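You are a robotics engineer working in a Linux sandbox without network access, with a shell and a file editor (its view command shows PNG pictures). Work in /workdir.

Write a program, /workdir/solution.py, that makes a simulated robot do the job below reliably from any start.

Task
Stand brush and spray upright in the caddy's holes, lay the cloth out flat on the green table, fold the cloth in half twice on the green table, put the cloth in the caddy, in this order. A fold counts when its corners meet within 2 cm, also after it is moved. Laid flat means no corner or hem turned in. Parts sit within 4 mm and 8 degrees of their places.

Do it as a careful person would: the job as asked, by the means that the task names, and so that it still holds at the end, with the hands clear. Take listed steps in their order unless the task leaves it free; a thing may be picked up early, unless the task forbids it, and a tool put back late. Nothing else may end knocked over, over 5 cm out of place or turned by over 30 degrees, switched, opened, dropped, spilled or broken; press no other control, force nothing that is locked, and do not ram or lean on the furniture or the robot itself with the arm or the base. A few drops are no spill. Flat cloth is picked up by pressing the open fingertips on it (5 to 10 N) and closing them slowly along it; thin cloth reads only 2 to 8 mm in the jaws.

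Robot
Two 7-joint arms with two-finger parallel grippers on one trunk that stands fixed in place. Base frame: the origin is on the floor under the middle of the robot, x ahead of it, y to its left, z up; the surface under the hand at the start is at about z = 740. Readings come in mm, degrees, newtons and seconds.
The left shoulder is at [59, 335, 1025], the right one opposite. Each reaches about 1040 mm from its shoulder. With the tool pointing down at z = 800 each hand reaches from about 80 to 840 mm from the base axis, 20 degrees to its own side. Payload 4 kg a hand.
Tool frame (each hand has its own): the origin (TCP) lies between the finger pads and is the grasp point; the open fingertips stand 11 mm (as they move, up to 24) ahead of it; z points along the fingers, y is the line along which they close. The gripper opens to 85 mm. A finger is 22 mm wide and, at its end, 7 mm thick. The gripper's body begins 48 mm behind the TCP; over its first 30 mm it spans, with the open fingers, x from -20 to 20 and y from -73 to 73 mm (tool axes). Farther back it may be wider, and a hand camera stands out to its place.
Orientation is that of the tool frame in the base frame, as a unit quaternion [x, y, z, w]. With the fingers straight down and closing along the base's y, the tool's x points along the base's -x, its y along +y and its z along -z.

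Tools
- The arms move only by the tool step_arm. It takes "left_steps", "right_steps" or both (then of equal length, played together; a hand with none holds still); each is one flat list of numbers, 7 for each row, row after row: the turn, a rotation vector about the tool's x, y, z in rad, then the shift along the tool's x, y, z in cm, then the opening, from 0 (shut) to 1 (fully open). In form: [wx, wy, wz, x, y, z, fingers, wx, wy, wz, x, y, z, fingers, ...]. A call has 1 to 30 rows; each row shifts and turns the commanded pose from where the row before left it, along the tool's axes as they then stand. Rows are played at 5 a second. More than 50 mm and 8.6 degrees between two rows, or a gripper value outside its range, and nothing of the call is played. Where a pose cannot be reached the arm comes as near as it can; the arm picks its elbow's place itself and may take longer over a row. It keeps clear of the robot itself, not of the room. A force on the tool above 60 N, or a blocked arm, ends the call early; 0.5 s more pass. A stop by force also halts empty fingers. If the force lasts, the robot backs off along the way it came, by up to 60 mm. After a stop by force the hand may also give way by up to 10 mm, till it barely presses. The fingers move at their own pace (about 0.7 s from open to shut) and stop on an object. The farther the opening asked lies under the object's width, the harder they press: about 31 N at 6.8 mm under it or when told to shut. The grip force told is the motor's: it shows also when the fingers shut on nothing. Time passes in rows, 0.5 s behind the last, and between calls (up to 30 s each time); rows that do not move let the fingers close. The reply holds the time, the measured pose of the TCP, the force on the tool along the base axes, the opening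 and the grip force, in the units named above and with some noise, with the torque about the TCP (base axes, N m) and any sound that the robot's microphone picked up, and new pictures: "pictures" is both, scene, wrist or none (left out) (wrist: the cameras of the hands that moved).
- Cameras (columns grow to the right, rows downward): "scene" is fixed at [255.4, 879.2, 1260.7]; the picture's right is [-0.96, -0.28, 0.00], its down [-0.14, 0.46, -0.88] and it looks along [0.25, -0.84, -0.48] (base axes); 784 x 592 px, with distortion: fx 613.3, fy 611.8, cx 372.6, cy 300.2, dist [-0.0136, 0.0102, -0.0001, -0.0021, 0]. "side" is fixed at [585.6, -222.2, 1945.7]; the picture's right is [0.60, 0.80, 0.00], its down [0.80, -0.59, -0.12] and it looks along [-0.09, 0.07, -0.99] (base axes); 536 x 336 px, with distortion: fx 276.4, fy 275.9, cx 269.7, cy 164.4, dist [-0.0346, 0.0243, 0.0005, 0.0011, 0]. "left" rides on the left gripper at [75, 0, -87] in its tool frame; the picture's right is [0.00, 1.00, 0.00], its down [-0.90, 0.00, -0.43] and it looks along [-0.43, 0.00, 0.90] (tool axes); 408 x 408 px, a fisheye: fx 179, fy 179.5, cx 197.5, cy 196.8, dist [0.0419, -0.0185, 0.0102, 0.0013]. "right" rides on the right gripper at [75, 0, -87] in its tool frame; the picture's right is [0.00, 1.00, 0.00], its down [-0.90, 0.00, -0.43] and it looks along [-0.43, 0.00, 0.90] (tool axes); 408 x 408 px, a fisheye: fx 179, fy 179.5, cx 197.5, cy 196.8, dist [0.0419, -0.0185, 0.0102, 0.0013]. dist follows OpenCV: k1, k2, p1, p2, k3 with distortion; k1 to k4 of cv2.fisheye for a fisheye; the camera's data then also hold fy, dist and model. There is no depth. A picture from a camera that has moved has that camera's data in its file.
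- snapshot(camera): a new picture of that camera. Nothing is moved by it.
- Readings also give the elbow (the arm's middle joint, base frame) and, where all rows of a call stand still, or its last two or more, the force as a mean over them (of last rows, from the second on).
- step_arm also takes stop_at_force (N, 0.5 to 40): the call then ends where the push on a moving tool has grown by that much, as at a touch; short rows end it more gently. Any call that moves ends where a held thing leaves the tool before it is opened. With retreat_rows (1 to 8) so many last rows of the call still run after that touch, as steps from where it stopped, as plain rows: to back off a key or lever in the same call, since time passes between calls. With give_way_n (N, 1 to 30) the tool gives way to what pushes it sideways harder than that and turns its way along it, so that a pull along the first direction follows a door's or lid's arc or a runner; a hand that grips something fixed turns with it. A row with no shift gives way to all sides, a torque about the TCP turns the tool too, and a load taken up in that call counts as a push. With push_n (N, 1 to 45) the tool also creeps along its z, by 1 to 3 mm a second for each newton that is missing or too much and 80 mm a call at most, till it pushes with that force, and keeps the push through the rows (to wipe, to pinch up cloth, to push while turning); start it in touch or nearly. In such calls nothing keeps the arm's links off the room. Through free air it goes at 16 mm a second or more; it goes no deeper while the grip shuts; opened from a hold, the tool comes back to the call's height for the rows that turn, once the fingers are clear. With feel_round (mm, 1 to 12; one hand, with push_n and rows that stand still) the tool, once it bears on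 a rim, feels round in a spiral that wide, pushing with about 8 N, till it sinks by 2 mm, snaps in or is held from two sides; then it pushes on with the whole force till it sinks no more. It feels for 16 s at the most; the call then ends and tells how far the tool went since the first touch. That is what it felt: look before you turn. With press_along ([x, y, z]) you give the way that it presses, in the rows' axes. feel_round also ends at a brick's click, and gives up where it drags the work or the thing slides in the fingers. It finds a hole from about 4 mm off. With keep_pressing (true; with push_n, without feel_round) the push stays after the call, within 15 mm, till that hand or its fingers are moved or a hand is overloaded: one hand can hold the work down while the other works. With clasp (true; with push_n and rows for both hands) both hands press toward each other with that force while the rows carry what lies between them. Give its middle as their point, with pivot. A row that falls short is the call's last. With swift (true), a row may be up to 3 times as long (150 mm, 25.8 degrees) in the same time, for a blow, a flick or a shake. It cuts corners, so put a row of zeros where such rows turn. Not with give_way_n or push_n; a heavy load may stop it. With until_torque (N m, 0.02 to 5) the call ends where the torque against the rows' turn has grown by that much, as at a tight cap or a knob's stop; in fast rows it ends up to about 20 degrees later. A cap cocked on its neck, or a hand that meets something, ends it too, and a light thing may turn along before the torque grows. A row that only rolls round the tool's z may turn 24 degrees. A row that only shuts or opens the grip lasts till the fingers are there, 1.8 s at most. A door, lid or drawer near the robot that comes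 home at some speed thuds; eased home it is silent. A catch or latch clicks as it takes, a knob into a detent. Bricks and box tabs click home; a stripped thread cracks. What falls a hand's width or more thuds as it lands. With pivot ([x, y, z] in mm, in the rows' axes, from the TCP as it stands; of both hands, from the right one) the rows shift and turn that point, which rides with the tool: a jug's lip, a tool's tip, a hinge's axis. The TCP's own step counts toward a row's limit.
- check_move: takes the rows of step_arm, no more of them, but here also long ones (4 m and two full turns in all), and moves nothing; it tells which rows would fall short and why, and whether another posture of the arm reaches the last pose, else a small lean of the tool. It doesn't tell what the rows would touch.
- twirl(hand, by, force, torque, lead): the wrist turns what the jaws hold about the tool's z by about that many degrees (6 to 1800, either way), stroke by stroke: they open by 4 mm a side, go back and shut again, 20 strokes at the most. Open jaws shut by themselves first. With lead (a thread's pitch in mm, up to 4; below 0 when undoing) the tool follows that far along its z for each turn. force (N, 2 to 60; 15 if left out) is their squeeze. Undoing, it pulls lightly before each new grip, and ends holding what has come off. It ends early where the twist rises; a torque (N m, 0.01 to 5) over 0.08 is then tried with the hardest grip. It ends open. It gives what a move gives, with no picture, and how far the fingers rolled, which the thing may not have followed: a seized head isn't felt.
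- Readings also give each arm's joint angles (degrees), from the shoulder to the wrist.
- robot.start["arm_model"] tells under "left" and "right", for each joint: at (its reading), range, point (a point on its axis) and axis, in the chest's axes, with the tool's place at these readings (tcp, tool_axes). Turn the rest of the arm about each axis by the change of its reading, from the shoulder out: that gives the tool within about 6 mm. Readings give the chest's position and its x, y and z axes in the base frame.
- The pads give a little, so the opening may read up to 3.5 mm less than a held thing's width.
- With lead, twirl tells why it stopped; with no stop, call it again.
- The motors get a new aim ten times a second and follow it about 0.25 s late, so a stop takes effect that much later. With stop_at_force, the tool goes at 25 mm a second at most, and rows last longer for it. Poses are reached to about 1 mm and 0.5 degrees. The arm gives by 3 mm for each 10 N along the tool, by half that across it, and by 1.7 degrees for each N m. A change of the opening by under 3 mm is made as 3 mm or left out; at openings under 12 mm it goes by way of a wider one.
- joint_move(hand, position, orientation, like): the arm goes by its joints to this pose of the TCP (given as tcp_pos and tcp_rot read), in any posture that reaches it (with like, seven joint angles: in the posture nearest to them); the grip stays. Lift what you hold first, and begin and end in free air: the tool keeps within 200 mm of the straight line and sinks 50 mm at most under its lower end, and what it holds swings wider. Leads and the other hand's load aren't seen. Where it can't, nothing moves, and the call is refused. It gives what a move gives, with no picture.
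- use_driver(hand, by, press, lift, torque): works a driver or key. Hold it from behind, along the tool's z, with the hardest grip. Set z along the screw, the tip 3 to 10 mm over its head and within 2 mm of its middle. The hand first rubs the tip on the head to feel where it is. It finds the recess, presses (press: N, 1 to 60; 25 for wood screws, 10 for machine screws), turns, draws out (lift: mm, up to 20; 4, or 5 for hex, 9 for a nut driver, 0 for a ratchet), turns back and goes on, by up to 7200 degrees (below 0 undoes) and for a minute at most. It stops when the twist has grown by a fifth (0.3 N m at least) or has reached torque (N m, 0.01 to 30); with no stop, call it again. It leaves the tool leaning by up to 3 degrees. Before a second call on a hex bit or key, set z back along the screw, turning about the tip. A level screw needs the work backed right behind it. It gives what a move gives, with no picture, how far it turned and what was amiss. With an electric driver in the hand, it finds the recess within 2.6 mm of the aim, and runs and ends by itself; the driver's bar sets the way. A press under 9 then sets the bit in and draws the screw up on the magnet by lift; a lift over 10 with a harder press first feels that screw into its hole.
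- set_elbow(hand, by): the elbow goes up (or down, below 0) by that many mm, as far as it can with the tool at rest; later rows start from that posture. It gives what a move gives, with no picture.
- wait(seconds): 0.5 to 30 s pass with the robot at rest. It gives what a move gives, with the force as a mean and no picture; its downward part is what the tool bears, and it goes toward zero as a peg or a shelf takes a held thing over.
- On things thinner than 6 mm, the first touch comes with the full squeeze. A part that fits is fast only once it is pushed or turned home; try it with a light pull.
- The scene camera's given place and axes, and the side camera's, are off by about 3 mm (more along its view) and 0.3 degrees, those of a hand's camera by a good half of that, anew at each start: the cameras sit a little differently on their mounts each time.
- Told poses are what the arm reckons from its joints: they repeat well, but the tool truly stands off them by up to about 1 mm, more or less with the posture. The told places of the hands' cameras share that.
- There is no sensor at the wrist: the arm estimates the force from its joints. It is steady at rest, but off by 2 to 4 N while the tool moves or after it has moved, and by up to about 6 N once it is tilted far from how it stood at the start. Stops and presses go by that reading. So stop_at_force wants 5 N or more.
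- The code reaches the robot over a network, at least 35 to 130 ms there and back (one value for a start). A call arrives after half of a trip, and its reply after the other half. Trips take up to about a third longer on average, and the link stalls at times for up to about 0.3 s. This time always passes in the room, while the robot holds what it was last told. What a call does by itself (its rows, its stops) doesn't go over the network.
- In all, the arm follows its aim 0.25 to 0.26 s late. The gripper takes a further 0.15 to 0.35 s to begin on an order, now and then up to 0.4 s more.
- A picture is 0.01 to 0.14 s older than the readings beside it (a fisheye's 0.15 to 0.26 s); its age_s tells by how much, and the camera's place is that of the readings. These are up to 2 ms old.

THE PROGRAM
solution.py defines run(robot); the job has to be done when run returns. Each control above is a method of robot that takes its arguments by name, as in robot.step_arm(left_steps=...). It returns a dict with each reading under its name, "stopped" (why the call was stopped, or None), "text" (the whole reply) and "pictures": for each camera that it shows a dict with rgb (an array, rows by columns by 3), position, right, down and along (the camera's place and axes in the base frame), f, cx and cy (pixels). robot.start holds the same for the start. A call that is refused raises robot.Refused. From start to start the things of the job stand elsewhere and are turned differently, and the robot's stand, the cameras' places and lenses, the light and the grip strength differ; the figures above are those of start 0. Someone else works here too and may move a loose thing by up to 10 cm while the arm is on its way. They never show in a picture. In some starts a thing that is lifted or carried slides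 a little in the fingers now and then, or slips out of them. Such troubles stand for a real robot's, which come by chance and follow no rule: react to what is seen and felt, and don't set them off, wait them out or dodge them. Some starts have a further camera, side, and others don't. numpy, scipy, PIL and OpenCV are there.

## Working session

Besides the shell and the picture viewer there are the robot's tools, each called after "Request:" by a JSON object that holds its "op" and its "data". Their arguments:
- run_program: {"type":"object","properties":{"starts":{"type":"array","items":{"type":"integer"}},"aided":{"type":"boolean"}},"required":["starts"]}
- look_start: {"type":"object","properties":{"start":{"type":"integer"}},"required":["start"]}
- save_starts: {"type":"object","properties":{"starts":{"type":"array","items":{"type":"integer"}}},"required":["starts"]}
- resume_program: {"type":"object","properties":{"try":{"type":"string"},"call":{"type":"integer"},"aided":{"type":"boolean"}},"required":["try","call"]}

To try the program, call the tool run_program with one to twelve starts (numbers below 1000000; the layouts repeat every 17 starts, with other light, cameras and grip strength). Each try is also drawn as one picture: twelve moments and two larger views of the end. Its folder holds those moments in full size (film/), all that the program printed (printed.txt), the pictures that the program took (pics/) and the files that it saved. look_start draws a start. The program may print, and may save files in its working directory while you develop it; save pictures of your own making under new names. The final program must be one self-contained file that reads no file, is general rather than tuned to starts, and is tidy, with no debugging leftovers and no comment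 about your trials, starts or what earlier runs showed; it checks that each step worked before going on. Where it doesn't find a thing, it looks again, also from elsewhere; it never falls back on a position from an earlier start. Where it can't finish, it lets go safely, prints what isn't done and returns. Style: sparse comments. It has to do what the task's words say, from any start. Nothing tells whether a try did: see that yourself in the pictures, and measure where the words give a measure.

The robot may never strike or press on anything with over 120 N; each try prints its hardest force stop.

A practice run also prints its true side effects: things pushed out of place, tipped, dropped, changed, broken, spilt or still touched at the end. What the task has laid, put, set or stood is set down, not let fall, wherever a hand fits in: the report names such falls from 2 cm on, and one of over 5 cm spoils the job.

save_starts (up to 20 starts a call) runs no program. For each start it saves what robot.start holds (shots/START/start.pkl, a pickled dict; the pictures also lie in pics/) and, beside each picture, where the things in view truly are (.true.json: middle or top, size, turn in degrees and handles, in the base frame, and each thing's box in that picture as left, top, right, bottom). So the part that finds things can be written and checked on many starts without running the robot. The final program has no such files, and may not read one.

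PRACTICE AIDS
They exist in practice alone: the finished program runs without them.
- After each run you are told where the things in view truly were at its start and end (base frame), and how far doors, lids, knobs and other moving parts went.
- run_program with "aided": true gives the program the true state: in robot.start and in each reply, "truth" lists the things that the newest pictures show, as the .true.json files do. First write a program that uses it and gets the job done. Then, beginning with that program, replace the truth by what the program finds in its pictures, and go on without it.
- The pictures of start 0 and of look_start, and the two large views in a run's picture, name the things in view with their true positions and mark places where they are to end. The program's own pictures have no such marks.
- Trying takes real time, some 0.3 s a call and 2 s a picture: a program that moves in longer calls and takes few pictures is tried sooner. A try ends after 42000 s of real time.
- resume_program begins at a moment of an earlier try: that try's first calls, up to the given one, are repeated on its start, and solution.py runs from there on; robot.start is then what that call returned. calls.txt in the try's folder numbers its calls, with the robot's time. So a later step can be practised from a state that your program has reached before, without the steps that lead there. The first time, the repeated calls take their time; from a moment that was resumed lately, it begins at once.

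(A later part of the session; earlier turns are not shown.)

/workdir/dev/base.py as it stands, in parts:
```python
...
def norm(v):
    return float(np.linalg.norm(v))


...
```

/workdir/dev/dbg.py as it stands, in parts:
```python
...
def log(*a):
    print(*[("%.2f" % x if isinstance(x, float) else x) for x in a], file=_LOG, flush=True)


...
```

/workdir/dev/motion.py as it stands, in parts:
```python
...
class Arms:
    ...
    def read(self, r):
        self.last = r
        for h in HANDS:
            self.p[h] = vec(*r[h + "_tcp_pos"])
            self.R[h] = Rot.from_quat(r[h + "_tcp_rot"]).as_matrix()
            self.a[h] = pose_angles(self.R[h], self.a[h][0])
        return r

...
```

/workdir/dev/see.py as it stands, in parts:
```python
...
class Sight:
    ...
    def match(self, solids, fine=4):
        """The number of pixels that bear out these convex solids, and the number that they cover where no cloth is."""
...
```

View /tmp/a.png

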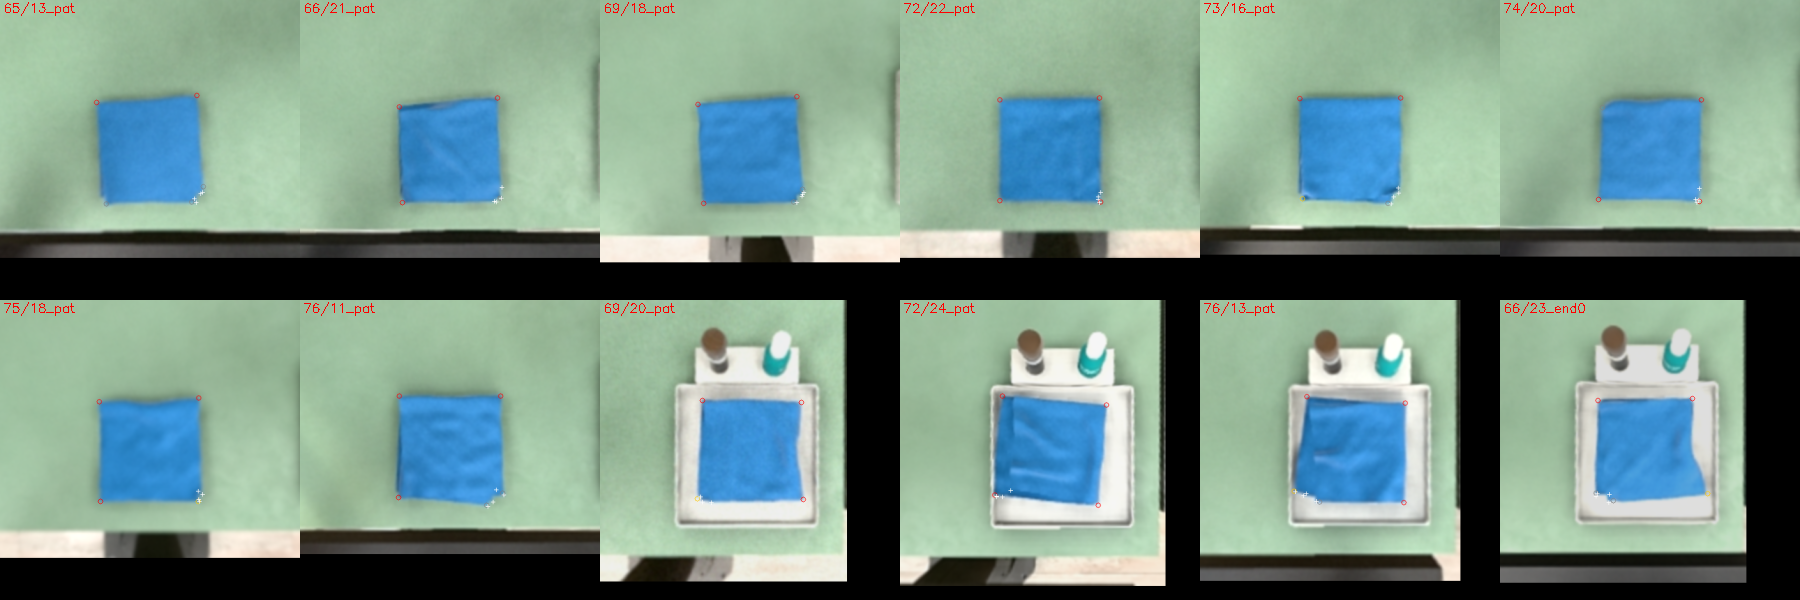

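```bash
cd /workdir && grep -n "def \|\"\"\"" dev/old/cloth_016.py | sed -n '/halve\|fold\|quarter/,$p' | cut -c1-200; echo; cat dev/xb.py; cat dev/x1.py; sed -n 1,60p dev/x2.py
```

```text
177:    def unfold(self, h):
178:        """With some of the cloth in hand h, work toward two neighbouring corners and lay it out by them."""
197:    def hem_grips(self, s):
198:        """Grips just inside two sound corners with a whole hem between them, the way to lay and the span."""
213:    def any_grip(self, s):
214:        """A hand and its grip on the most promising corner of the outline."""
227:    def open_out(self, s):
243:    def ridge_fold(self, s, ends, width, lean, end, pile, bias):
244:        """Pinch the cloth at both ends of its middle line, lift it till it hangs doubled and lay it down so."""
264:    def halve(self, s):
268:    def quarter(self, s):
272:    def stow(self, s, h="right"):
273:        """Pinch all layers beside the last fold and draw the packet over the tray's wall into the caddy."""
284:        def at(ahead, height):



class X(Job):
    def setup(self, tb):
        self.near, self.far, self.right, self.left = tb[0] - 345, tb[0] + 345, tb[1] - 440, tb[1] + 440
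        self.caddy = Caddy(tb[0] - 190, tb[1] - 290, 0)
        self.mid = max(0, self.caddy.centre[1] + 107.5 + 215)
        self.tiles = []

    def tc(self):
        return np.array(self.robot.cloth["own_corners"], float)

    def by_place(self):
        """near-right, far-right, far-left, near-left"""
        c = self.tc()
        m = c.mean(0)
        return c[np.argsort([heading(p - m) for p in c])]

    def close_up(self, tag, hands=HANDS, scene=None):
        for h in hands:
            cam = self.look(h)
            u, v = cam.project(self.tip(h)).astype(int)
            im = cv2.resize(cv2.getRectSubPix(cam.rgb, (150, 120), (float(u), float(v - 15))), None, fx=1.6, fy=1.6, interpolation=cv2.INTER_CUBIC)
            cv2.putText(im, tag + " " + h[0], (2, 12), 0, 0.45, (255, 255, 0), 1)
            self.tiles.append(im)
        if scene is not None:
            cam = self.look("scene")
            u, v = cam.project(scene)
            im = cv2.resize(cv2.getRectSubPix(cam.rgb, (300, 240), (float(u), float(v))), (240, 192), interpolation=cv2.INTER_AREA)
            cv2.putText(im, tag, (2, 12), 0, 0.45, (255, 255, 0), 1)
            self.tiles.append(im)
        c = self.tc()
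        log("--", tag, "t", self.robot.t, "open", self.robot.cloth["lies_open"], "top", self.robot.cloth["top_z"], c.astype(int).tolist(),
            *[f"{h[0]}: w{self.width(h)} rel{min((p - self.tip(h) for p in c), key=norm)}" for h in hands])
        self.save()

    def plan(self, tag, xy, z=1.5, h="left"):
        s = self.view(h, vec(*xy), z=z)
        c = self.tc()
        im = s.image.astype(np.uint8).copy()
        for p in c:
            cv2.drawMarker(im, tuple(int(x) for x in (p[:2] - s.origin)[::-1]), (255, 0, 0), cv2.MARKER_CROSS, 5)
        im = cv2.getRectSubPix(im, (480, 384), tuple(float(x) for x in (s.centre - s.origin)[::-1]))[::-1, ::-1].copy()
        cv2.putText(im, tag, (2, 12), 0, 0.45, (255, 255, 0), 1)
        self.plans = getattr(self, "plans", []) + [im]
        log("-- PLAN", tag, "t", self.robot.t, "open", self.robot.cloth["lies_open"], "top", self.robot.cloth["top_z"], c.astype(int).tolist())
        self.stage(s)
        self.save()
        return s

    def save(self):
        for name, tiles, n in (("close", self.tiles, 6), ("plans", getattr(self, "plans", []), 3)):
            if tiles:
                t = tiles + [np.zeros_like(tiles[0])] * (-len(tiles) % min(n, len(tiles)))
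                cv2.imwrite(name + ".png", np.vstack([np.hstack(t[k:k + n]) for k in range(0, len(t), n)])[..., ::-1])

    def pinch2(self, grips, push=7, last=8, lift=3.5, approach=70, pile=0):
        """grips: hand -> (xy, angles, width)"""
        def at(height):
            return {h: to(P(xy, TOP + height) - (TIP - 13 * (w / 85) ** 2.6) * pose_rot(a)[:, 2], a, w) for h, (xy, a, w) in grips.items()}
        idle = [h for h in HANDS if not self.holds(h)]
        self.move(*self.rise(idle, approach - 10), {**{h: self.park(h) for h in idle}, **at(approach)}, at(20 + pile), {**at(4 + pile), "speed": 100})
        n = round(max(g[2] for g in grips.values()) / 8) + 1
        self.move(*[{h: to(w=g[2] + (last - g[2]) * t) for h, g in grips.items()} for t in (0, 0, *np.linspace(0, 1, n))], push_n=push)

    def shut(self, hands, lift=3.5):
        self.move({h: to(self.p[h] + UP * lift) for h in hands}, {h: to(w=0) for h in hands})

    def hem(self, ends, inward, depth, width, inset=14, yaws=None, pitch=None):
        d = unit(ends["left"] - ends["right"])
        yaws = yaws or {h: INWARD[h] + heading(d) - 90 for h in HANDS}
        return {h: (ends[h] - OUT[h] * d * inset + inward * depth, vec(yaws[h], (pitch or {}).get(h, 0), 0), width) for h in HANDS}

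    def pair(self, pts, height, yaws, lean=0):
        d = unit(pts["left"] - pts["right"])
        return {h: tip_to(h, P(pts[h], TOP + height), yaws[h], lean=-OUT[h] * d * lean) for h in HANDS}

    def release(self, w=34):
        self.move({h: to(w=w) for h in HANDS}, {"rows": 2}, {h: to(self.p[h] + UP * 30) for h in HANDS}, REST, speed=100)

    def fold_over(self, grips, goals, path, lean=0, speed=130):
        yaws = {h: grips[h][1][0] for h in HANDS}
        self.move(*[self.pair({h: grips[h][0] + (goals[h] - grips[h][0]) * t for h in HANDS}, z, yaws, lean) for t, z in path], speed=speed)

    def abreast2(self, x, span, height, yaws, apart=0, roll=0, y=None, line=90):
        d = toward(line)
        c = vec(x, self.mid if y is None else y)
        return {h: tip_to(h, P(c + OUT[h] * d * span / 2, TOP + height), yaws[h], lean=-OUT[h] * d * apart + perp(d) * roll) for h in HANDS}

    def withdraw(self, hands, w=26):
        self.move({h: to(w=w) for h in hands}, {"rows": 2}, {h: to(self.p[h] - self.R[h][:, 2] * 50) for h in hands}, REST, speed=100)

    def quad4(self, s):
        q = s.quad()[0]
        return q[np.argsort([heading(p - s.centre) for p in q])]


def run(robot):
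    robot = Spy(robot)
    j = X(robot)
    j.setup((585, -40))
    j.look("left")
    rounds = [("near", {"left": (15, 36), "right": (12, 46)}), ("far", {"left": (20, 32), "right": (8, 30)}),
              ("near", {"left": (16, 28), "right": (18, 50)}), ("far", {"left": (10, 38), "right": (4, 30)})]
    for k, (hem, opts) in enumerate(rounds):
        nr, fr, fl, nl = j.by_place()[:, :2]
        ends = {"left": nl, "right": nr} if hem == "near" else {"left": fl, "right": fr}
        d = unit(ends["left"] - ends["right"])
        inward = -perp(d) if hem == "near" else perp(d)
        grips = {h: (ends[h] - OUT[h] * d * 14 + inward * opts[h][0], vec(INWARD[h] + heading(d) - 90, 0, 0), opts[h][1]) for h in HANDS}
        log("ROUND", hem, opts)
        j.pinch2(grips, last=10)
        j.close_up(f"{k} closed")
        j.shut(HANDS)
        j.move({h: to(j.p[h] + UP * 25 + P(inward, 0) * 8) for h in HANDS}, REST, speed=100)
        j.close_up(f"{k} up")
        j.move({h: to(j.p[h] - UP * 23 - P(inward, 0) * 10) for h in HANDS}, speed=100)
        j.move({h: to(w=40) for h in HANDS}, {"rows": 2}, {h: to(j.p[h] + UP * 25) for h in HANDS}, REST, speed=100)
        j.close_up(f"{k} free")
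    j.plan("end", (570, 0))


def run(robot):
    robot = Spy(robot)
    j = X(robot)
    j.setup((585, -40))
    j.look("left")
    nr, fr, fl, nl = j.by_place()[:, :2]
    g = j.hem({"left": fl, "right": fr}, vec(-1, 0), 11, 40)
    j.pinch2(g, last=10)
    j.shut(HANDS)
    span = norm(g["left"][0] - g["right"][0]) - 2
    pose = lambda xy, z: j.abreast(xy, 90, span, z, INWARD)
    j.move(pose(vec(715, 0), 80), pose(vec(735, 0), 325), {"rows": 3})
    j.close_up("hung", scene=vec(735, 0, 900))
    j.draw_down(vec(735, 0), vec(335, 0), 300, pose, 200)
    j.close_up("laid", scene=vec(480, 0, 750))
    j.release()
    j.close_up("free", scene=vec(480, 0, 750))
    j.plan("flip", (490, 0))

    nr, fr, fl, nl = j.by_place()[:, :2]
    d = unit(fr - nr)
    yaws = {"left": 180 + heading(d), "right": 360 + heading(d)}
    g = j.hem({"left": fr, "right": nr}, perp(d), 11, 40, yaws=yaws, pitch={"left": 10})
    j.pinch2(g, last=10)
    j.shut(HANDS)
    goals = {"left": fl - d * 14 - perp(d) * 26, "right": nl + d * 14 - perp(d) * 26}
    j.fold_over(g, goals, ((0.05, 25), (0.5, 135), (0.95, 28)))
    j.close_up("over", scene=vec(480, 80, 750))
    j.fold_over(g, goals, ((1, 8),))
    j.release()
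    j.close_up("free", scene=vec(480, 80, 750))
    s = j.plan("fold1", (490, 70), 3)

    q = s.quad()[0]
    q = q[np.argsort([heading(p - s.centre) for p in q])]
    nr, fr, fl, nl = q
    d = unit(fl - fr)
    g = j.hem({"left": fl, "right": fr}, perp(d), 18, 56, pitch={"left": -8, "right": -8})
    j.pinch2(g, last=12, pile=3)
    j.shut(HANDS)
    goals = {"left": nl - d * 14 + perp(d) * -35, "right": nr + d * 14 + perp(d) * -35}
    j.fold_over(g, goals, ((0.05, 25),), 8)
    j.close_up("up2", scene=vec(480, 80, 750))
    j.fold_over(g, goals, ((0.5, 130), (0.95, 32)), 8)
    j.close_up("over2", scene=vec(480, 80, 750))
    j.fold_over(g, goals, ((1, 12),), 8)
    j.release()
    j.close_up("free2", scene=vec(480, 80, 750))
    s = j.plan("fold2", (420, 70), 6)
```

```bash
cd /workdir && for r in 017 018 019 020 021 022 023 024 025 026 027 029; do echo "## $r: $(ls runs/${r}_start24 | grep -v '^[0-9]' | tr '\n' ' ')"; done; grep -h "^--\|ROUND" runs/017_start24/log.txt | cut -c1-220;  grep -h "^--\|ROUND\|stage" runs/018_start24/log.txt | cut -c1-220
```

```text
## 017: calls.txt close.png film film.png log.txt pics plans.png printed.txt solution.py 
## 018: calls.txt close.png film film.png log.txt pics plans.png printed.txt solution.py 
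## 019: calls.txt close.png film film.png log.txt pics plans.png printed.txt solution.py 
## 020: calls.txt close.png film film.png log.txt pics plans.png printed.txt solution.py 
## 021: calls.txt close.png film film.png log.txt pics plans.png printed.txt solution.py 
## 022: calls.txt film film.png log.txt pics printed.txt solution.py 
## 023: calls.txt close.png film film.png log.txt pics plans.png printed.txt solution.py 
## 024: calls.txt close.png film film.png log.txt pics plans.png printed.txt solution.py 
## 025: calls.txt close.png film film.png log.txt pics plans.png printed.txt solution.py 
## 026: calls.txt close.png film film.png log.txt pics plans.png printed.txt solution.py 
## 027: calls.txt close.png film film.png log.txt pics plans.png printed.txt solution.py 
## 029: calls.txt close.png film film.png log.txt pics plans.png printed.txt solution.py 
ROUND near {'left': (15, 36), 'right': (12, 46)}
-- 0 closed t 208.00 open 0.93 top 753.00 [[711, 155, 742], [707, -161, 741], [427, -154, 742], [427, 152, 752]] l: w8.1 rel[-3.7 12.7 10.4] r: w9.9 rel[-3.8 -8.7  0.2]
-- 0 up t 215.20 open 0.87 top 779.00 [[699, 161, 741], [702, -154, 741], [436, -154, 770], [438, 152, 779]] l: w2.5 rel[ 0.2 12.2 12.2] r: w2.8 rel[-1.  -8.5  3.5]
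-- 0 free t 219.00 open 0.96 top 754.00 [[700, 162, 741], [701, -155, 741], [400, -150, 741], [407, 155, 754]] l: w40.3 rel[-20.5  14.8 -14.9] r: w40.0 rel[-27.5  -3.8 -27.6]
ROUND far {'left': (20, 32), 'right': (8, 30)}
-- 1 closed t 225.60 open 0.95 top 754.00 [[691, 161, 740], [697, -152, 741], [403, -148, 741], [414, 158, 754]] l: w9.3 rel[ 9.8 13.2 -1.7] r: w9.6 rel[  3.6 -12.1  -0.9]
-- 1 up t 232.80 open 0.87 top 776.00 [[675, 161, 751], [690, -147, 756], [410, -151, 741], [418, 153, 754]] l: w2.5 rel[  3.3  12.4 -13.4] r: w2.5 rel[ 5.7 -6.9 -8. ]
-- 1 free t 236.50 open 0.95 top 754.00 [[711, 161, 741], [711, -151, 741], [409, -152, 741], [418, 153, 754]] l: w40.3 rel[ 28.9  12.4 -25.2] r: w40.3 rel[ 16.2 -10.6 -25.5]
ROUND near {'left': (16, 28), 'right': (18, 50)}
-- 2 closed t 247.90 open 0.91 top 754.00 [[711, 148, 741], [693, -164, 741], [432, -148, 751], [426, 154, 741]] l: w8.1 rel[-7.5 15.6 -0.8] r: w8.7 rel[  2.7 -10.4   9.3]
-- 2 up t 255.20 open 0.87 top 779.00 [[709, 150, 741], [693, -163, 741], [434, -150, 778], [428, 154, 763]] l: w2.5 rel[-12.8  15.6  -4.2] r: w2.8 rel[ -0.7 -11.3  12. ]
-- 2 free t 258.80 open 0.96 top 752.00 [[707, 153, 741], [693, -160, 741], [399, -153, 741], [405, 157, 746]] l: w40.3 rel[-25.8  17.8 -22.8] r: w40.0 rel[-26.  -15.1 -26.9]
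ROUND far {'left': (10, 38), 'right': (4, 30)}
-- 3 closed t 265.20 open 0.95 top 752.00 [[701, 148, 741], [687, -156, 743], [401, -151, 741], [415, 158, 747]] l: w6.8 rel[ 2.7 10.2 -0.6] r: w8.4 rel[ -3.9 -11.3   1.1]
-- 3 up t 272.50 open 0.91 top 774.00 [[689, 149, 763], [696, -150, 757], [404, -153, 741], [417, 157, 747]] l: w2.5 rel[ 0.7 10.  -0.5] r: w1.6 rel[14.6 -5.3 -7.5]
-- 3 free t 276.30 open 0.96 top 751.00 [[714, 147, 743], [708, -158, 747], [405, -153, 741], [417, 157, 747]] l: w40.3 rel[ 15.7   8.3 -22.7] r: w39.7 rel[ 16.  -13.1 -20.1]
-- PLAN end t 280.20 open 0.96 top 751.00 [[714, 147, 743], [708, -158, 747], [405, -153, 741], [417, 157, 747]]
-- hung t 212.30 open 0.08 top 1076.00 [[748, 156, 1056], [736, -158, 1063], [741, -150, 779], [749, 163, 789]] l: w2.5 rel[11.9 12.3 -8.1] r: w2.5 rel[ -0.5 -13.6  -0.8]
-- laid t 216.10 open 0.91 top 760.00 [[350, 155, 742], [335, -157, 748], [614, -160, 743], [613, 155, 741]] l: w2.5 rel[14.  12.2 -2.7] r: w2.5 rel[  0.8 -13.7   1.9]
-- free t 218.80 open 0.92 top 759.00 [[352, 156, 749], [338, -159, 756], [614, -160, 743], [613, 155, 741]] l: w34.4 rel[ 15.7  14.  -24.8] r: w34.4 rel[  3.3 -16.2 -19.6]
-- PLAN flip t 222.70 open 0.92 top 759.00 [[352, 156, 749], [338, -159, 756], [614, -160, 743], [613, 155, 741]]
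   stage? area 0.932 stray 9.2 skew 1.2 whole True [285.8 292.4 314.9 319. ] gaps [261. 276. 315. 315. 411. 418.] open 0.92
-- over t 239.40 open 0.44 top 790.00 [[348, 137, 750], [357, 116, 790], [612, 116, 762], [609, 140, 741]] l: w2.5 rel[13.3 -0.9 -2.3] r: w2.8 rel[-7.3  0.  23.7]
-- free t 242.90 open 0.46 top 758.00 [[345, 140, 744], [356, 162, 743], [613, 133, 755], [609, 146, 741]] l: w34.4 rel[ 14.1   4.7 -22.4] r: w33.5 rel[-20.5   9.8 -34.4]
-- PLAN fold1 t 246.70 open 0.46 top 758.00 [[345, 140, 744], [356, 162, 743], [613, 133, 755], [609, 146, 741]]
   stage? area 0.467 stray 20.4 skew 5.2 whole True [146.4 163.1 272.1 292.6] gaps [ 20.  25. 254. 259. 264. 268.] open 0.46
-- up2 t 270.00 open 0.39 top 784.00 [[365, 141, 744], [377, 163, 744], [588, 129, 771], [588, 147, 759]] l: w4.0 rel[ 2.1 -0.6  9.6] r: w4.0 rel[  0.3 118.3   8.3]
-- over2 t 273.20 open 0.22 top 795.00 [[365, 141, 743], [376, 163, 741], [392, 142, 782], [391, 160, 770]] l: w4.0 rel[ 1.8 -0.6  9. ] r: w3.7 rel[ 17.  121.5   7.6]
-- free2 t 278.30 open 0.24 top 771.00 [[362, 141, 743], [372, 164, 741], [335, 152, 752], [368, 161, 771]] l: w34.1 rel[-15.8   8.2  -9.5] r: w34.1 rel[  1.6 133.  -37.2]
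-- PLAN fold2 t 282.10 open 0.24 top 771.00 [[362, 141, 743], [372, 164, 741], [335, 152, 752], [368, 161, 771]]
   stage? area 0.241 stray 21.3 skew 5.6 whole True [136.  139.9 144.6 156. ] gaps [25. 30. 31. 35. 39. 40.] open 0.24
```

```bash
cd /workdir && cat > b4.py <<'E'
import sys,re,glob,json,numpy as np
np.set_printoptions(linewidth=200)
def notes(f):
    out=[]
    for l in open(f):
        if l.startswith('=='):
            m=re.search(r'true (\[\[.*\]\])',l)
            if m: out.append([l.split()[2],np.array(json.loads(m.group(1)),float),[]])
        elif l.strip().startswith('pinched') and out: out[-1][2].append(l.split()[1:])
    return out
for f in sorted(g for r in sys.argv[1:] for g in glob.glob(f'/workdir/runs/{r}_start*/log.txt')):
    N=notes(f); k=f.split('/')[-2]
    for i,(t,c,w) in enumerate(N):
        if t=='halve': H=c
        if t=='quarter' and i+1<len(N) and N[i+1][0]!='quarter':
            top=set(np.argsort(H[:,0])[:2]); left=set(np.argsort(-c[:,1])[:2])
            # quarter: the left hand holds the far end; left half ends up facing ... 
            Q=N[i+1][1]
            ids={('o' if j in top else 'i')+('L' if j in left else 'R'):j for j in range(4)}
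            if len(ids)<4: continue
            dl=c[ids['oL']]-c[ids['iL']]; dr=c[ids['oR']]-c[ids['iR']]
            m=Q.mean(0)
            s=' '.join('%s(%3d,%3d,%2d)'%(n,-(Q[ids[n]]-m)[0],-(Q[ids[n]]-m)[1],Q[ids[n]][2]-740) for n in ('oL','iL','iR','oR'))
            g=max(np.linalg.norm(Q[a]-Q[b]) for a in range(4) for b in range(4))
            print(k,'half: L(u%3d v%3d) R(u%3d v%3d) len o%d i%d'%(dl[1],-dl[0],-dr[1],-dr[0],np.linalg.norm(c[ids['oL']]-c[ids['oR']]),np.linalg.norm(c[ids['iL']]-c[ids['iR']])),'|',s,'gap %d'%g,w[-1] if w else '')
E
python3 b4.py 028 030 031
```

```text
030_start60 half: L(u  3 v  4) R(u -4 v  4) len o316 i317 | oL(  1,  5, 7) iL(  3,  0, 7) iR(  6, -7, 7) oR(-11,  2, 2) gap 21 ['4.50', '3.90']
030_start63 half: L(u -6 v -2) R(u  7 v  4) len o315 i314 | oL(-16, 26, 6) iL( 19,-26, 1) iR( 14,-24, 1) oR(-17, 24, 1) gap 62 ['3.50', '8.80']
031_start65 half: L(u-12 v  9) R(u 15 v -2) len o317 i314 | oL( -7,  6, 6) iL(  9, -3, 4) iR(  3, -6, 1) oR( -5,  3, 1) gap 18 ['3.9:27', '3.6:45']
031_start66 half: L(u  7 v  2) R(u-10 v  4) len o313 i316 | oL(  1,  4, 3) iL(  6, -6, 3) iR(  7, -3, 1) oR(-15,  5, 2) gap 25 ['5.2:19', '4.5:15']
031_start67 half: L(u  6 v  0) R(u-10 v -3) len o303 i307 | oL(-15, 34, 1) iL( 24,-42, 5) iR( 24,-33, 1) oR(-33, 41, 1) gap 101 ['4.1:21', '9.5:21']
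031_start69 half: L(u -5 v  1) R(u  3 v  2) len o301 i303 | oL( -6,  4, 7) iL(  9, -7,10) iR(  0,  1, 4) oR( -3,  2, 1) gap 19 ['4.1:28', '4.3:17']
031_start70 half: L(u  1 v  7) R(u-11 v 10) len o296 i306 | oL( 14,-137, 5) iL(  2,-139, 1) iR(-15,144, 1) oR( -2,132, 1) gap 283 ['6.7:11', '8.7:37']
031_start72 half: L(u -9 v -3) R(u  5 v -5) len o313 i317 | oL( -8,  2,15) iL(  7,  0, 9) iR(  2, -1, 4) oR( -1, -1, 2) gap 17 ['3.6:36', '4.0:36']
031_start73 half: L(u-16 v  6) R(u  2 v  5) len o304 i318 | oL(-11,  4,19) iL( 13, -6, 2) iR(  2, -2, 3) oR( -3,  5, 3) gap 32 ['4.1:18', '4.1:27']
031_start74 half: L(u -2 v  6) R(u -4 v  4) len o312 i318 | oL(  3,  1, 2) iL(  7, -1, 2) iR(  2, -3, 1) oR(-14,  2, 1) gap 22 ['3.5:21', '4.3:21']
031_start75 half: L(u-12 v -6) R(u  3 v  0) len o300 i309 | oL( -8, -2,17) iL(  7,  0, 7) iR(  4, -1, 3) oR( -3,  4, 3) gap 19 ['4.0:33', '4.3:32']
031_start76 half: L(u  4 v  5) R(u -8 v  0) len o313 i317 | oL( -5, 13, 7) iL( 12,-11, 1) iR(  5, -3, 1) oR(-13,  1, 1) gap 31 ['4.0:21', '3.5:21']
```

View /workdir/runs/031_start69/film.png

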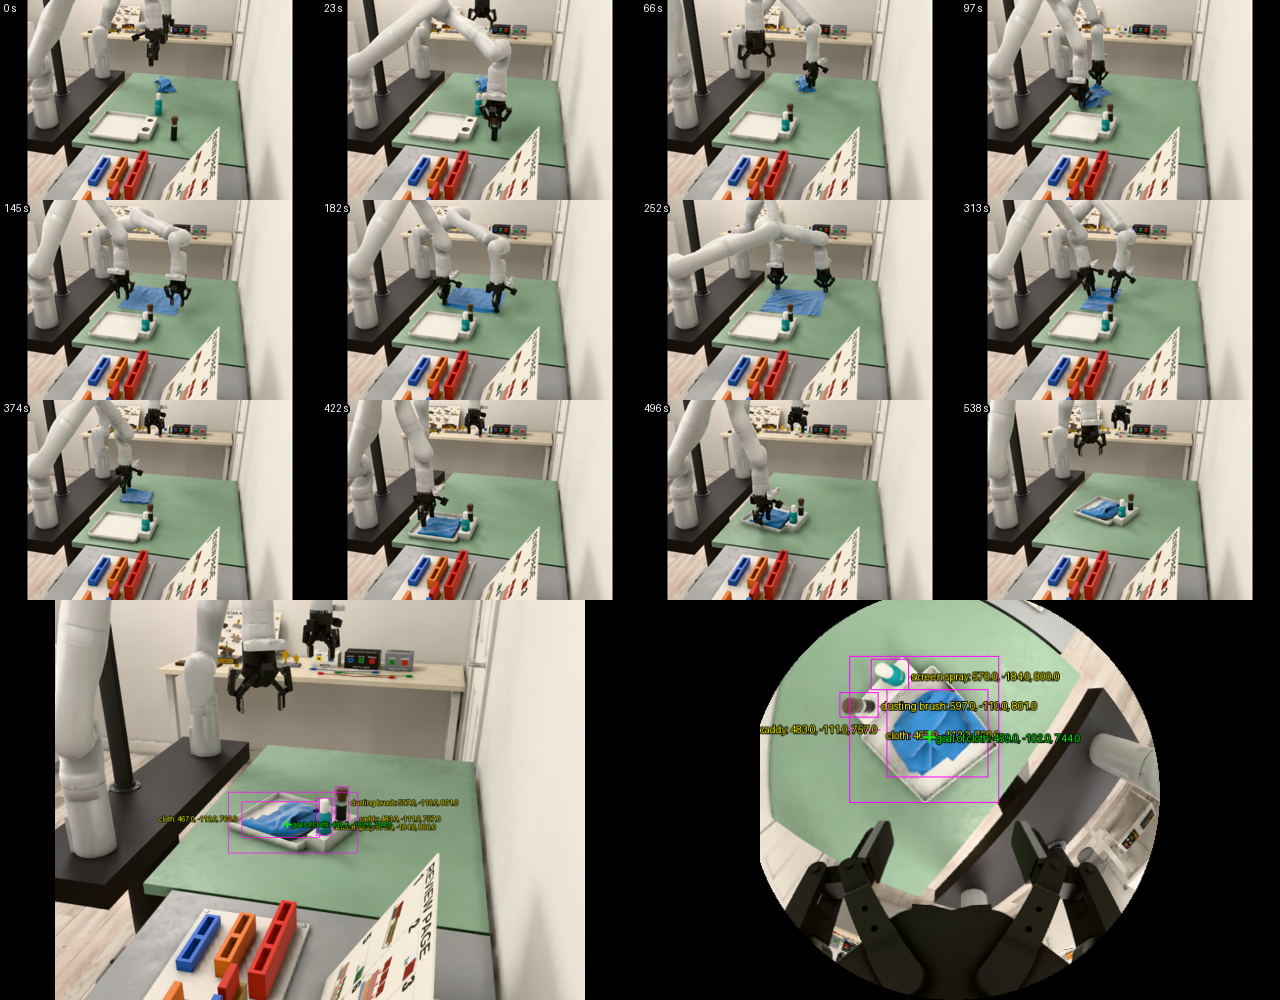

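```bash
cd /workdir && cat > b5.py <<'E'
import sys,re,glob,json,numpy as np
exec(open('b4.py').read().split("for f in sorted")[0])
for f in sorted(g for r in sys.argv[1:] for g in glob.glob(f'/workdir/runs/{r}_start*/log.txt')):
    N=notes(f); k=f.split('/')[-2]
    for i,(t,H,w) in enumerate(N[:-1]):
        if t!='halve' or N[i+1][0]=='halve': continue
        c=N[i+1][1]
        o=np.argsort(H[:,0]); near=sorted(o[:2],key=lambda j:-H[j,1]); far=sorted(o[2:],key=lambda j:-H[j,1])
        nL,nR,fL,fR=*near,*far
        dl=c[nL]-c[fL]; dr=c[nR]-c[fR]
        sk=np.linalg.norm(H[nL]-H[fR])-np.linalg.norm(H[nR]-H[fL])
        ang=lambda a,b:np.degrees(np.arctan2((a-b)[0],(a-b)[1]))
        print(k,'nL',nL,'nR',nR,'par',nL%2,'skew %4d'%sk,'hem ang n%5.1f f%5.1f'%(ang(H[nL],H[nR]),ang(H[fL],H[fR])),'| top-bottom y: L%4d R%4d  mean %5.1f | v L%3d R%3d z'%(dl[1],dr[1],(dl[1]+dr[1])/2,-dl[0],-dr[0]),(c[[nL,nR,fL,fR],2]-740).astype(int),w[-1] if w else '')
E
python3 b5.py 016 028 030 031
```

```text
030_start58 nL 3 nR 2 par 1 skew    3 hem ang n  4.1 f  2.8 | top-bottom y: L  20 R  22  mean  21.0 | v L304 R311 z [1 1 1 2] 
030_start58 nL 3 nR 2 par 1 skew    0 hem ang n  8.0 f  6.7 | top-bottom y: L  42 R  38  mean  40.0 | v L306 R314 z [1 1 1 2] 
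030_start58 nL 3 nR 2 par 1 skew    8 hem ang n  6.1 f  5.4 | top-bottom y: L  40 R  35  mean  37.5 | v L308 R312 z [1 1 1 2] 
030_start58 nL 3 nR 2 par 1 skew    7 hem ang n  6.0 f  5.6 | top-bottom y: L  39 R  34  mean  36.5 | v L308 R311 z [1 1 1 2] 
030_start58 nL 3 nR 2 par 1 skew    9 hem ang n  5.3 f  5.2 | top-bottom y: L  36 R  34  mean  35.0 | v L309 R310 z [1 1 1 2] 
030_start59 nL 2 nR 1 par 0 skew    5 hem ang n -4.4 f -3.9 | top-bottom y: L   6 R   2  mean   4.0 | v L  4 R  7 z [2 9 1 2] ['2.20', '3.30']
030_start60 nL 0 nR 1 par 0 skew   -1 hem ang n  9.7 f 11.9 | top-bottom y: L   3 R   4  mean   3.5 | v L  4 R  4 z [4 2 2 1] ['2.70', '2.40']
030_start61 nL 0 nR 3 par 0 skew    8 hem ang n  1.1 f  1.5 | top-bottom y: L   5 R   4  mean   4.5 | v L  7 R  2 z [8 4 2 1] ['2.70', '2.40']
030_start63 nL 3 nR 2 par 1 skew  -14 hem ang n  6.5 f  4.3 | top-bottom y: L  -6 R  -7  mean  -6.5 | v L -2 R  4 z [7 1 3 1] ['2.40', '2.40']
031_start65 nL 3 nR 0 par 1 skew  -14 hem ang n  1.7 f  2.4 | top-bottom y: L -12 R -15  mean -13.5 | v L  9 R -2 z [8 1 3 1] ['2.3:27', '2.9:26']
031_start66 nL 2 nR 3 par 0 skew   16 hem ang n  0.6 f  0.4 | top-bottom y: L   7 R  10  mean   8.5 | v L  2 R  4 z [4 2 1 1] ['2.5:15', '2.5:20']
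031_start67 nL 2 nR 1 par 0 skew   14 hem ang n  2.2 f  4.6 | top-bottom y: L   6 R  11  mean   8.5 | v L  0 R -2 z [2 7 1 4] ['2.4:17', '2.4:21']
031_start69 nL 1 nR 0 par 1 skew  -10 hem ang n -2.8 f -2.0 | top-bottom y: L  -6 R  -4  mean  -5.0 | v L  1 R  2 z [4 7 3 1] ['2.3:28', '2.3:28']
031_start70 nL 2 nR 3 par 0 skew   11 hem ang n  1.9 f  2.9 | top-bottom y: L   8 R  10  mean   9.0 | v L  5 R 10 z [6 1 1 1] ['2.0:42', '2.3:41']
031_start72 nL 3 nR 2 par 1 skew   -9 hem ang n -0.2 f  0.5 | top-bottom y: L  -9 R  -5  mean  -7.0 | v L -3 R -5 z [12  7  7  1] ['2.0:37', '2.3:36']
031_start73 nL 1 nR 2 par 1 skew  -14 hem ang n  4.0 f  2.3 | top-bottom y: L -16 R  -2  mean  -9.0 | v L  6 R  5 z [15  7  1  2] ['2.4:27', '2.4:17']
031_start74 nL 3 nR 0 par 1 skew    9 hem ang n -1.7 f -1.3 | top-bottom y: L  -2 R   4  mean   1.0 | v L  6 R  4 z [1 4 3 1] ['2.3:21', '2.3:21']
031_start75 nL 3 nR 2 par 1 skew   -5 hem ang n -2.8 f -4.2 | top-bottom y: L -12 R  -2  mean  -7.0 | v L -6 R  0 z [13  2  1  1] ['2.5:22', '2.5:33']
031_start76 nL 0 nR 1 par 0 skew   19 hem ang n -2.4 f -0.7 | top-bottom y: L   4 R   8  mean   6.0 | v L  5 R  0 z [5 3 2 1] ['2.4:20', '2.4:20']
```

```bash
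cd /workdir && cat > b6.py <<'E'
import sys,re,glob,json,numpy as np
# follows the four corners, by layer, from the quarter on
for f in sorted(g for r in sys.argv[1:2] for g in glob.glob(f'/workdir/runs/{r}_start*/log.txt')):
    k=f.split('/')[-2]
    if len(sys.argv)>2 and k.split('start')[1] not in sys.argv[2:]: continue
    ids=None; tray=False; last=''
    for l in open(f):
        l=l.strip(); m=re.search(r'(\[\[.*\]\])',l)
        if l.startswith(('pinched','weak')) and ids: print('      ',l)
        if not m or not l.startswith(('==','peek')): continue
        c=np.array(json.loads(m.group(1)),float)
        t=l.split()[2] if l.startswith('==') else ' '+''.join(re.match(r'peek (\D+)',l).group(1).split())
        if t=='halve': top=set(np.argsort(c[:,0])[:2]); ids=None; tray=False
        elif t=='quarter':
            left=set(np.argsort(-c[:,1])[:2]); ids={('o' if j in top else 'i')+('L' if j in left else 'R'):j for j in range(4)}; print(k)
            if len(ids)<4: ids=None
        elif t.startswith(('first','relay','wipe')): ids=None
        elif ids:
            if last==' hung' : tray=True
            d=c-c[[ids['iL'],ids['iR']]].mean(0)
            if 'hung' in t: uv=np.c_[-d[:,2],(-d[:,1] if t!=' hung' else -d[:,0]),(d[:,0] if t!=' hung' else d[:,1])]
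            elif tray: uv=np.c_[d[:,1],-d[:,0],c[:,2]-744]
            else: uv=np.c_[-d[:,0],-d[:,1],c[:,2]-740]
            g=max(np.linalg.norm(c[a]-c[b]) for a in range(4) for b in range(4))
            print('   %-9s'%t,' '.join('%s(%3d,%3d,%3d)'%(n,*np.round(uv[ids[n]])) for n in ('oL','iL','iR','oR')),'gap %d'%round(g),'at',c.mean(0).round()[:2])
        last=t
E
python3 b6.py 031 66 69 72 76 | awk '!/stroked/ || ++n%4==0' | cut -c1-130 | head -70
```

```text
031_start66
       pinched 5.2:19 4.5:15
    qhung    oL( -8,  8,-16) iL( -3, -2, -8) iR(  3,  2,  8) oR(-14,  8,  9) gap 27 at [230.  -8.]
   pat       oL( -6, 10,  3) iL(  0, -2,  3) iR(  0,  2,  1) oR(-22, 10,  2) gap 25 at [238. -12.]
    stroked  oL( -7, 12,  4) iL( -1, -1,  3) iR(  1,  1,  1) oR(-22, 11,  1) gap 25 at [230. -29.]
   stow0     oL( -7, 12,  4) iL( -1, -1,  3) iR(  1,  1,  1) oR(-22, 11,  1) gap 25 at [230. -29.]
    swept    oL(-12,  9,  6) iL( -1, -1,  3) iR(  1,  1,  2) oR(-22, 10,  1) gap 25 at [224. -30.]
       weak 6.8:8
       pinched 6.5:8
    shut     oL(-15, 10,  6) iL( -1, -1,  3) iR(  1,  1,  1) oR(-22, 11,  1) gap 25 at [218. -31.]
    hung     oL(-22, 16, 17) iL( -2, -1,  3) iR(  2,  1, -3) oR(-10,  5, -9) gap 35 at [ 284. -142.]
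   end0      oL(-19, 12,  3) iL( -1, -2,  4) iR(  1,  2,  2) oR(-20, -1,  1) gap 23 at [ 278. -210.]
031_start69
       pinched 4.1:29 10.4:28
031_start69
       weak 6.1:4 5.5:3
       pinched 4.1:28 4.3:17
    qhung    oL(-14, 10,-20) iL(  5, -4,-11) iR( -5,  4, 11) oR( -9,  8, 17) gap 37 at [302. -20.]
   pat       oL(-11,  7,  7) iL(  5, -4, 10) iR( -5,  4,  4) oR( -8,  5,  1) gap 20 at [303. -21.]
    stroked  oL(-14,  8,  7) iL(  3, -3, 10) iR( -3,  3,  5) oR( -6,  4,  1) gap 20 at [307. -23.]
   stow1     oL(-14,  8,  7) iL(  3, -3, 10) iR( -3,  3,  5) oR( -6,  4,  1) gap 20 at [307. -23.]
    swept    oL(-15,  6,  7) iL(  3, -2, 10) iR( -3,  2,  5) oR( -7,  4,  1) gap 20 at [288. -25.]
       weak 6.1:8
       pinched 5.2:28
    shut     oL(-16,  6,  7) iL(  2, -2, 10) iR( -2,  2,  5) oR( -6,  4,  1) gap 21 at [285. -26.]
    hung     oL(-21, 10, 12) iL(  0, -4,  2) iR(  0,  4, -2) oR(  2,  8,-14) gap 35 at [ 330. -131.]
   pat       oL(-16,  5,  8) iL(  2, -4, 10) iR( -2,  4,  6) oR( -2,  4,  1) gap 19 at [ 326. -211.]
    stroked  oL(-18,  7,  7) iL(  2, -4, 10) iR( -2,  4,  6) oR( -2,  4,  1) gap 22 at [ 322. -214.]
   stow0     oL(-18,  7,  7) iL(  2, -4, 10) iR( -2,  4,  6) oR( -2,  4,  1) gap 22 at [ 322. -214.]
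    swept    oL(-22, 10,  7) iL(  2, -4, 10) iR( -2,  4,  6) oR( -2,  4,  1) gap 27 at [ 338. -170.]
       pinched 1.7:28
   stow0     oL(-24,  9,  7) iL(  2, -4, 10) iR( -2,  4,  6) oR( -2,  4,  1) gap 29 at [ 339. -171.]
    swept    oL(-26, 12,  8) iL(  0, -4, 10) iR(  0,  4,  6) oR(  0,  4,  1) gap 31 at [ 362. -119.]
       pinched 0.0:21
   stow0     oL(-26, 13,  8) iL(  0, -4, 10) iR(  0,  4,  6) oR( -2,  5,  1) gap 31 at [ 362. -119.]
    swept    oL(-42, 22,  6) iL(  0, -4,  9) iR(  0,  4,  6) oR( -1,  5,  1) gap 49 at [392. -66.]
       pinched 0.0:23
   stow0     oL(-42, 21,  6) iL(  0, -4,  9) iR(  0,  4,  6) oR(  0,  5,  1) gap 50 at [390. -71.]
    swept    oL(-46, 23,  7) iL( -4, -5,  9) iR(  4,  5,  6) oR(  4,  6,  1) gap 53 at [406. -53.]
       pinched 9.6:25
    shut     oL(-46, 24,  7) iL( -7, -5,  9) iR(  7,  5,  6) oR(  8,  6,  1) gap 57 at [410. -48.]
    hung     oL(-77, 10,133) iL(  0,-30, -3) iR(  0, 30,  3) oR(  0, 22, 92) gap 162 at [446. -31.]
   end0      oL( 20, 61,  1) iL( -8,-31,  1) iR(  8, 31,  1) oR( 84, 17,  2) gap 105 at [428. -74.]
031_start72
       pinched 3.6:36 4.0:36
    qhung    oL(-17,  2,-16) iL(  1,  2,-12) iR( -1, -2, 12) oR( -4, -6, 24) gap 43 at [293. -52.]
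   pat       oL(-14,  3, 15) iL(  2,  1,  9) iR( -2, -1,  4) oR( -6, -1,  2) gap 17 at [290. -56.]
    stroked  oL(-16,  5, 15) iL(  2,  1,  9) iR( -2, -1,  4) oR( -6, -2,  2) gap 19 at [290. -58.]
   stow0     oL(-16,  5, 15) iL(  2,  1,  9) iR( -2, -1,  4) oR( -6, -2,  2) gap 19 at [290. -58.]
    swept    oL(-20,  3, 14) iL(  2,  1, 10) iR( -2, -1,  5) oR( -6, -1,  3) gap 21 at [269. -52.]
       pinched 7.2:29
    shut     oL(-22,  3, 14) iL(  0,  1,  9) iR(  0, -1,  5) oR( -4, -1,  3) gap 24 at [264. -52.]
    hung     oL(-26, -4, 17) iL(-11,  6, 16) iR( 11, -6,-16) oR(  9,-10,-25) gap 55 at [ 350. -192.]
   pat       oL(-18,-10, 10) iL( -4,  0, 12) iR(  4,  0, 16) oR(  4,  0,  1) gap 26 at [ 338. -234.]
    stroked  oL(-12, -8, 11) iL( -6,  2, 11) iR(  6, -2, 14) oR(  6,  0,  1) gap 22 at [ 337. -228.]
   stow1     oL(-12, -8, 11) iL( -6,  2, 11) iR(  6, -2, 14) oR(  6,  0,  1) gap 22 at [ 337. -228.]
    swept    oL(-27,  2, 10) iL( -8,  6, 12) iR(  8, -6,  9) oR(  4, -4,  1) gap 36 at [ 388. -178.]
       pinched 8.5:34
    shut     oL(-28,  4, 10) iL( -8,  8, 12) iR(  8, -8, 10) oR(  6, -4,  1) gap 38 at [ 391. -173.]
    hung     oL(-38, 28, 36) iL(  2,  6, -4) iR( -2, -6,  4) oR( -8, 36,-28) gap 71 at [ 376. -210.]
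   end0      oL(-12, 26, 26) iL( -6,  2,  2) iR(  6, -2,  2) oR(-28, 28,  4) gap 45 at [ 370. -260.]
031_start76
       pinched 4.0:21 3.5:21
    qhung    oL(-19, 22,-19) iL(  0, -2,-10) iR(  0,  2, 10) oR(-18,  8, 13) gap 40 at [248. -46.]
   pat       oL(-14, 21,  7) iL(  4, -4,  1) iR( -4,  4,  1) oR(-22,  9,  1) gap 31 at [235. -50.]
    stroked  oL(-20, 19,  5) iL(  3, -3,  1) iR( -3,  3,  1) oR(-22,  6,  1) gap 32 at [232. -96.]
   stow0     oL(-20, 19,  5) iL(  3, -3,  1) iR( -3,  3,  1) oR(-22,  6,  1) gap 32 at [232. -96.]
    swept    oL(-24, 16,  5) iL(  2, -3,  1) iR( -2,  3,  1) oR(-22,  6,  1) gap 32 at [223. -98.]
       pinched 10.4:20
    shut     oL(-26, 16,  6) iL(  2, -3,  3) iR( -2,  3,  1) oR(-20,  6,  1) gap 33 at [ 215. -100.]
```

```bash
cd /workdir && cat mx.sh sx.sh; sed -n 116,124p runs/031_start76/calls.txt | cut -c1-200; grep -n "== 11" runs/031_start76/log.txt | cut -c1-200; mkdir -p dev/old/r031; cp dev/*.py dev/old/r031/; grep -h "#1[01][0-9] " runs/031_start76/log.txt | cut -c1-260 | tail -12
```

```text
#!/bin/sh
cd /workdir; ./mk.sh base.py motion.py geom.py shape.py see.py hang.py dbg.py hands.py items.py cloth.py job.py xb.py "$@"
#!/bin/sh
cd /workdir; d=$(ls -d runs/* | tail -1); date; echo $d; grep -v '^  #' $d/log.txt | cut -c1-230; grep '^  #' $d/log.txt | grep -i 'stopped\|short' | cut -c1-30,200-500; cp $d/close.png $d/plans.png /tmp/ 2>/dev/null
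116 254.2 s step_arm
117 256.5 s step_arm
118 260.5 s step_arm
119 260.6 s snapshot
120 261.0 s snapshot
121 267.7 s step_arm
122 268.5 s step_arm
123 270.6 s step_arm
124 273.4 s step_arm
143:== 11 pat call=120 t=260.5 real=1729 true [[240, -64, 747], [248, -52, 741], [229, -47, 741], [222, -39, 741]] top 761.0 open 0.27
  #103 t=224.8  | l [439.9, 143.1, 772.5] F[0.1, -0.5, -0.1] w2.4 g21.1 j[16, 56, -7, 80, -5, 73, 72] | r [440.4, -141.5, 772.6] F[0.7, 1.6, 0.4] w2.4 g20.8 j[11, 57, -16, 79, 2, 73, 66]
  #104 t=227.2  | l [468.1, 142.6, 820.8] F[1.2, -0.8, -0.8] w26.4 g0.0 j[15, 54, -7, 72, -4, 82, 72] | r [468.2, -141.8, 821.2] F[0.5, 0.3, -0.1] w26.4 g0.0 j[10, 55, -16, 72, 2, 82, 66]
  #105 t=231.1  | l [293.8, -0.5, 1073.6] F[-0.4, -0.8, 1.4] w85.1 g0.1 j[75, 14, 26, 87, -6, 81, -48] | r [399.7, -330.3, 1039.3] F[0.4, 0.2, 1.7] w26.4 g0.1 j[-20, 7, -22, 102, 2, 73, 117]
  #108 t=236.4  | l [425.9, 0.5, 869.1] F[-0.3, -0.2, 0.5] w64.0 g0.0 j[50, 42, 22, 82, -23, 70, -21] | r [295.7, 3.0, 870.2] F[1.2, 0.7, -0.4] w65.3 g0.0 j[78, 24, 21, 116, 4, 35, -63]
  #110 t=237.8  | l [425.1, 1.5, 784.7] F[0.3, -0.6, 1.1] w64.0 g0.0 j[48, 49, 19, 86, -25, 59, -19] | r [295.6, 2.7, 784.9] F[-0.9, 0.8, -0.6] w65.3 g0.0 j[76, 35, 18, 120, 1, 20, -63]
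  #111 t=238.6  | l [424.4, 1.9, 767.1] F[1.1, 0.3, -0.1] w64.0 g0.1 j[49, 51, 20, 86, -26, 58, -18] | r [296.2, 2.0, 766.0] F[0.3, 1.0, 0.5] w64.8 g0.0 j[75, 38, 17, 121, 1, 17, -62]
  #112 t=243.2 {'push_n': 7} | l [424.6, 1.8, 767.3] F[0.0, 0.0, 7.4] w12.5 g0.0 j[49, 51, 20, 87, -26, 57, -18] | r [297.3, 2.4, 768.0] F[-0.2, -0.7, 7.5] w12.8 g1.8 j[74, 38, 17, 121, 0, 17, -62]
  #113 t=245.5  | l [423.3, 2.7, 768.2] F[0.8, 1.1, 0.9] w4.0 g21.0 j[49, 51, 20, 87, -26, 58, -18] | r [296.8, 2.4, 769.0] F[0.2, 0.7, -0.1] w3.5 g21.0 j[74, 37, 17, 121, 0, 17, -62]
  #114 t=249.5  | l [248.4, 83.1, 933.1] F[0.2, -1.2, -1.5] w4.0 g20.7 j[88, 4, 48, 129, -18, 42, -118] | r [247.4, -43.7, 932.6] F[0.6, 0.9, 0.2] w3.5 g20.8 j[52, 7, 3, 124, -12, 40, 49]
  #116 t=254.2  | l [384.0, 83.8, 774.1] F[0.3, -1.4, -0.7] w3.5 g21.0 j[37, 65, 34, 79, -46, 95, -78] | r [384.5, -44.4, 774.2] F[1.9, 2.1, 0.2] w3.5 g20.7 j[25, 62, 4, 75, -30, 84, 82]
  #117 t=256.5  | l [422.8, 94.2, 811.9] F[0.5, -0.7, -1.1] w25.6 g0.0 j[33, 64, 34, 71, -44, 102, -82] | r [424.0, -54.2, 812.8] F[2.4, 2.3, 0.9] w25.6 g0.0 j[22, 62, 4, 66, -28, 93, 79]
  #118 t=260.5  | l [242.5, 20.2, 1073.0] F[0.1, -1.1, -1.2] w85.1 g0.1 j[82, 7, 26, 95, -3, 79, -55] | r [399.9, -330.4, 1038.9] F[0.9, 1.6, -0.6] w25.6 g0.2 j[8, 5, 10, 102, -1, 72, 122]
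```

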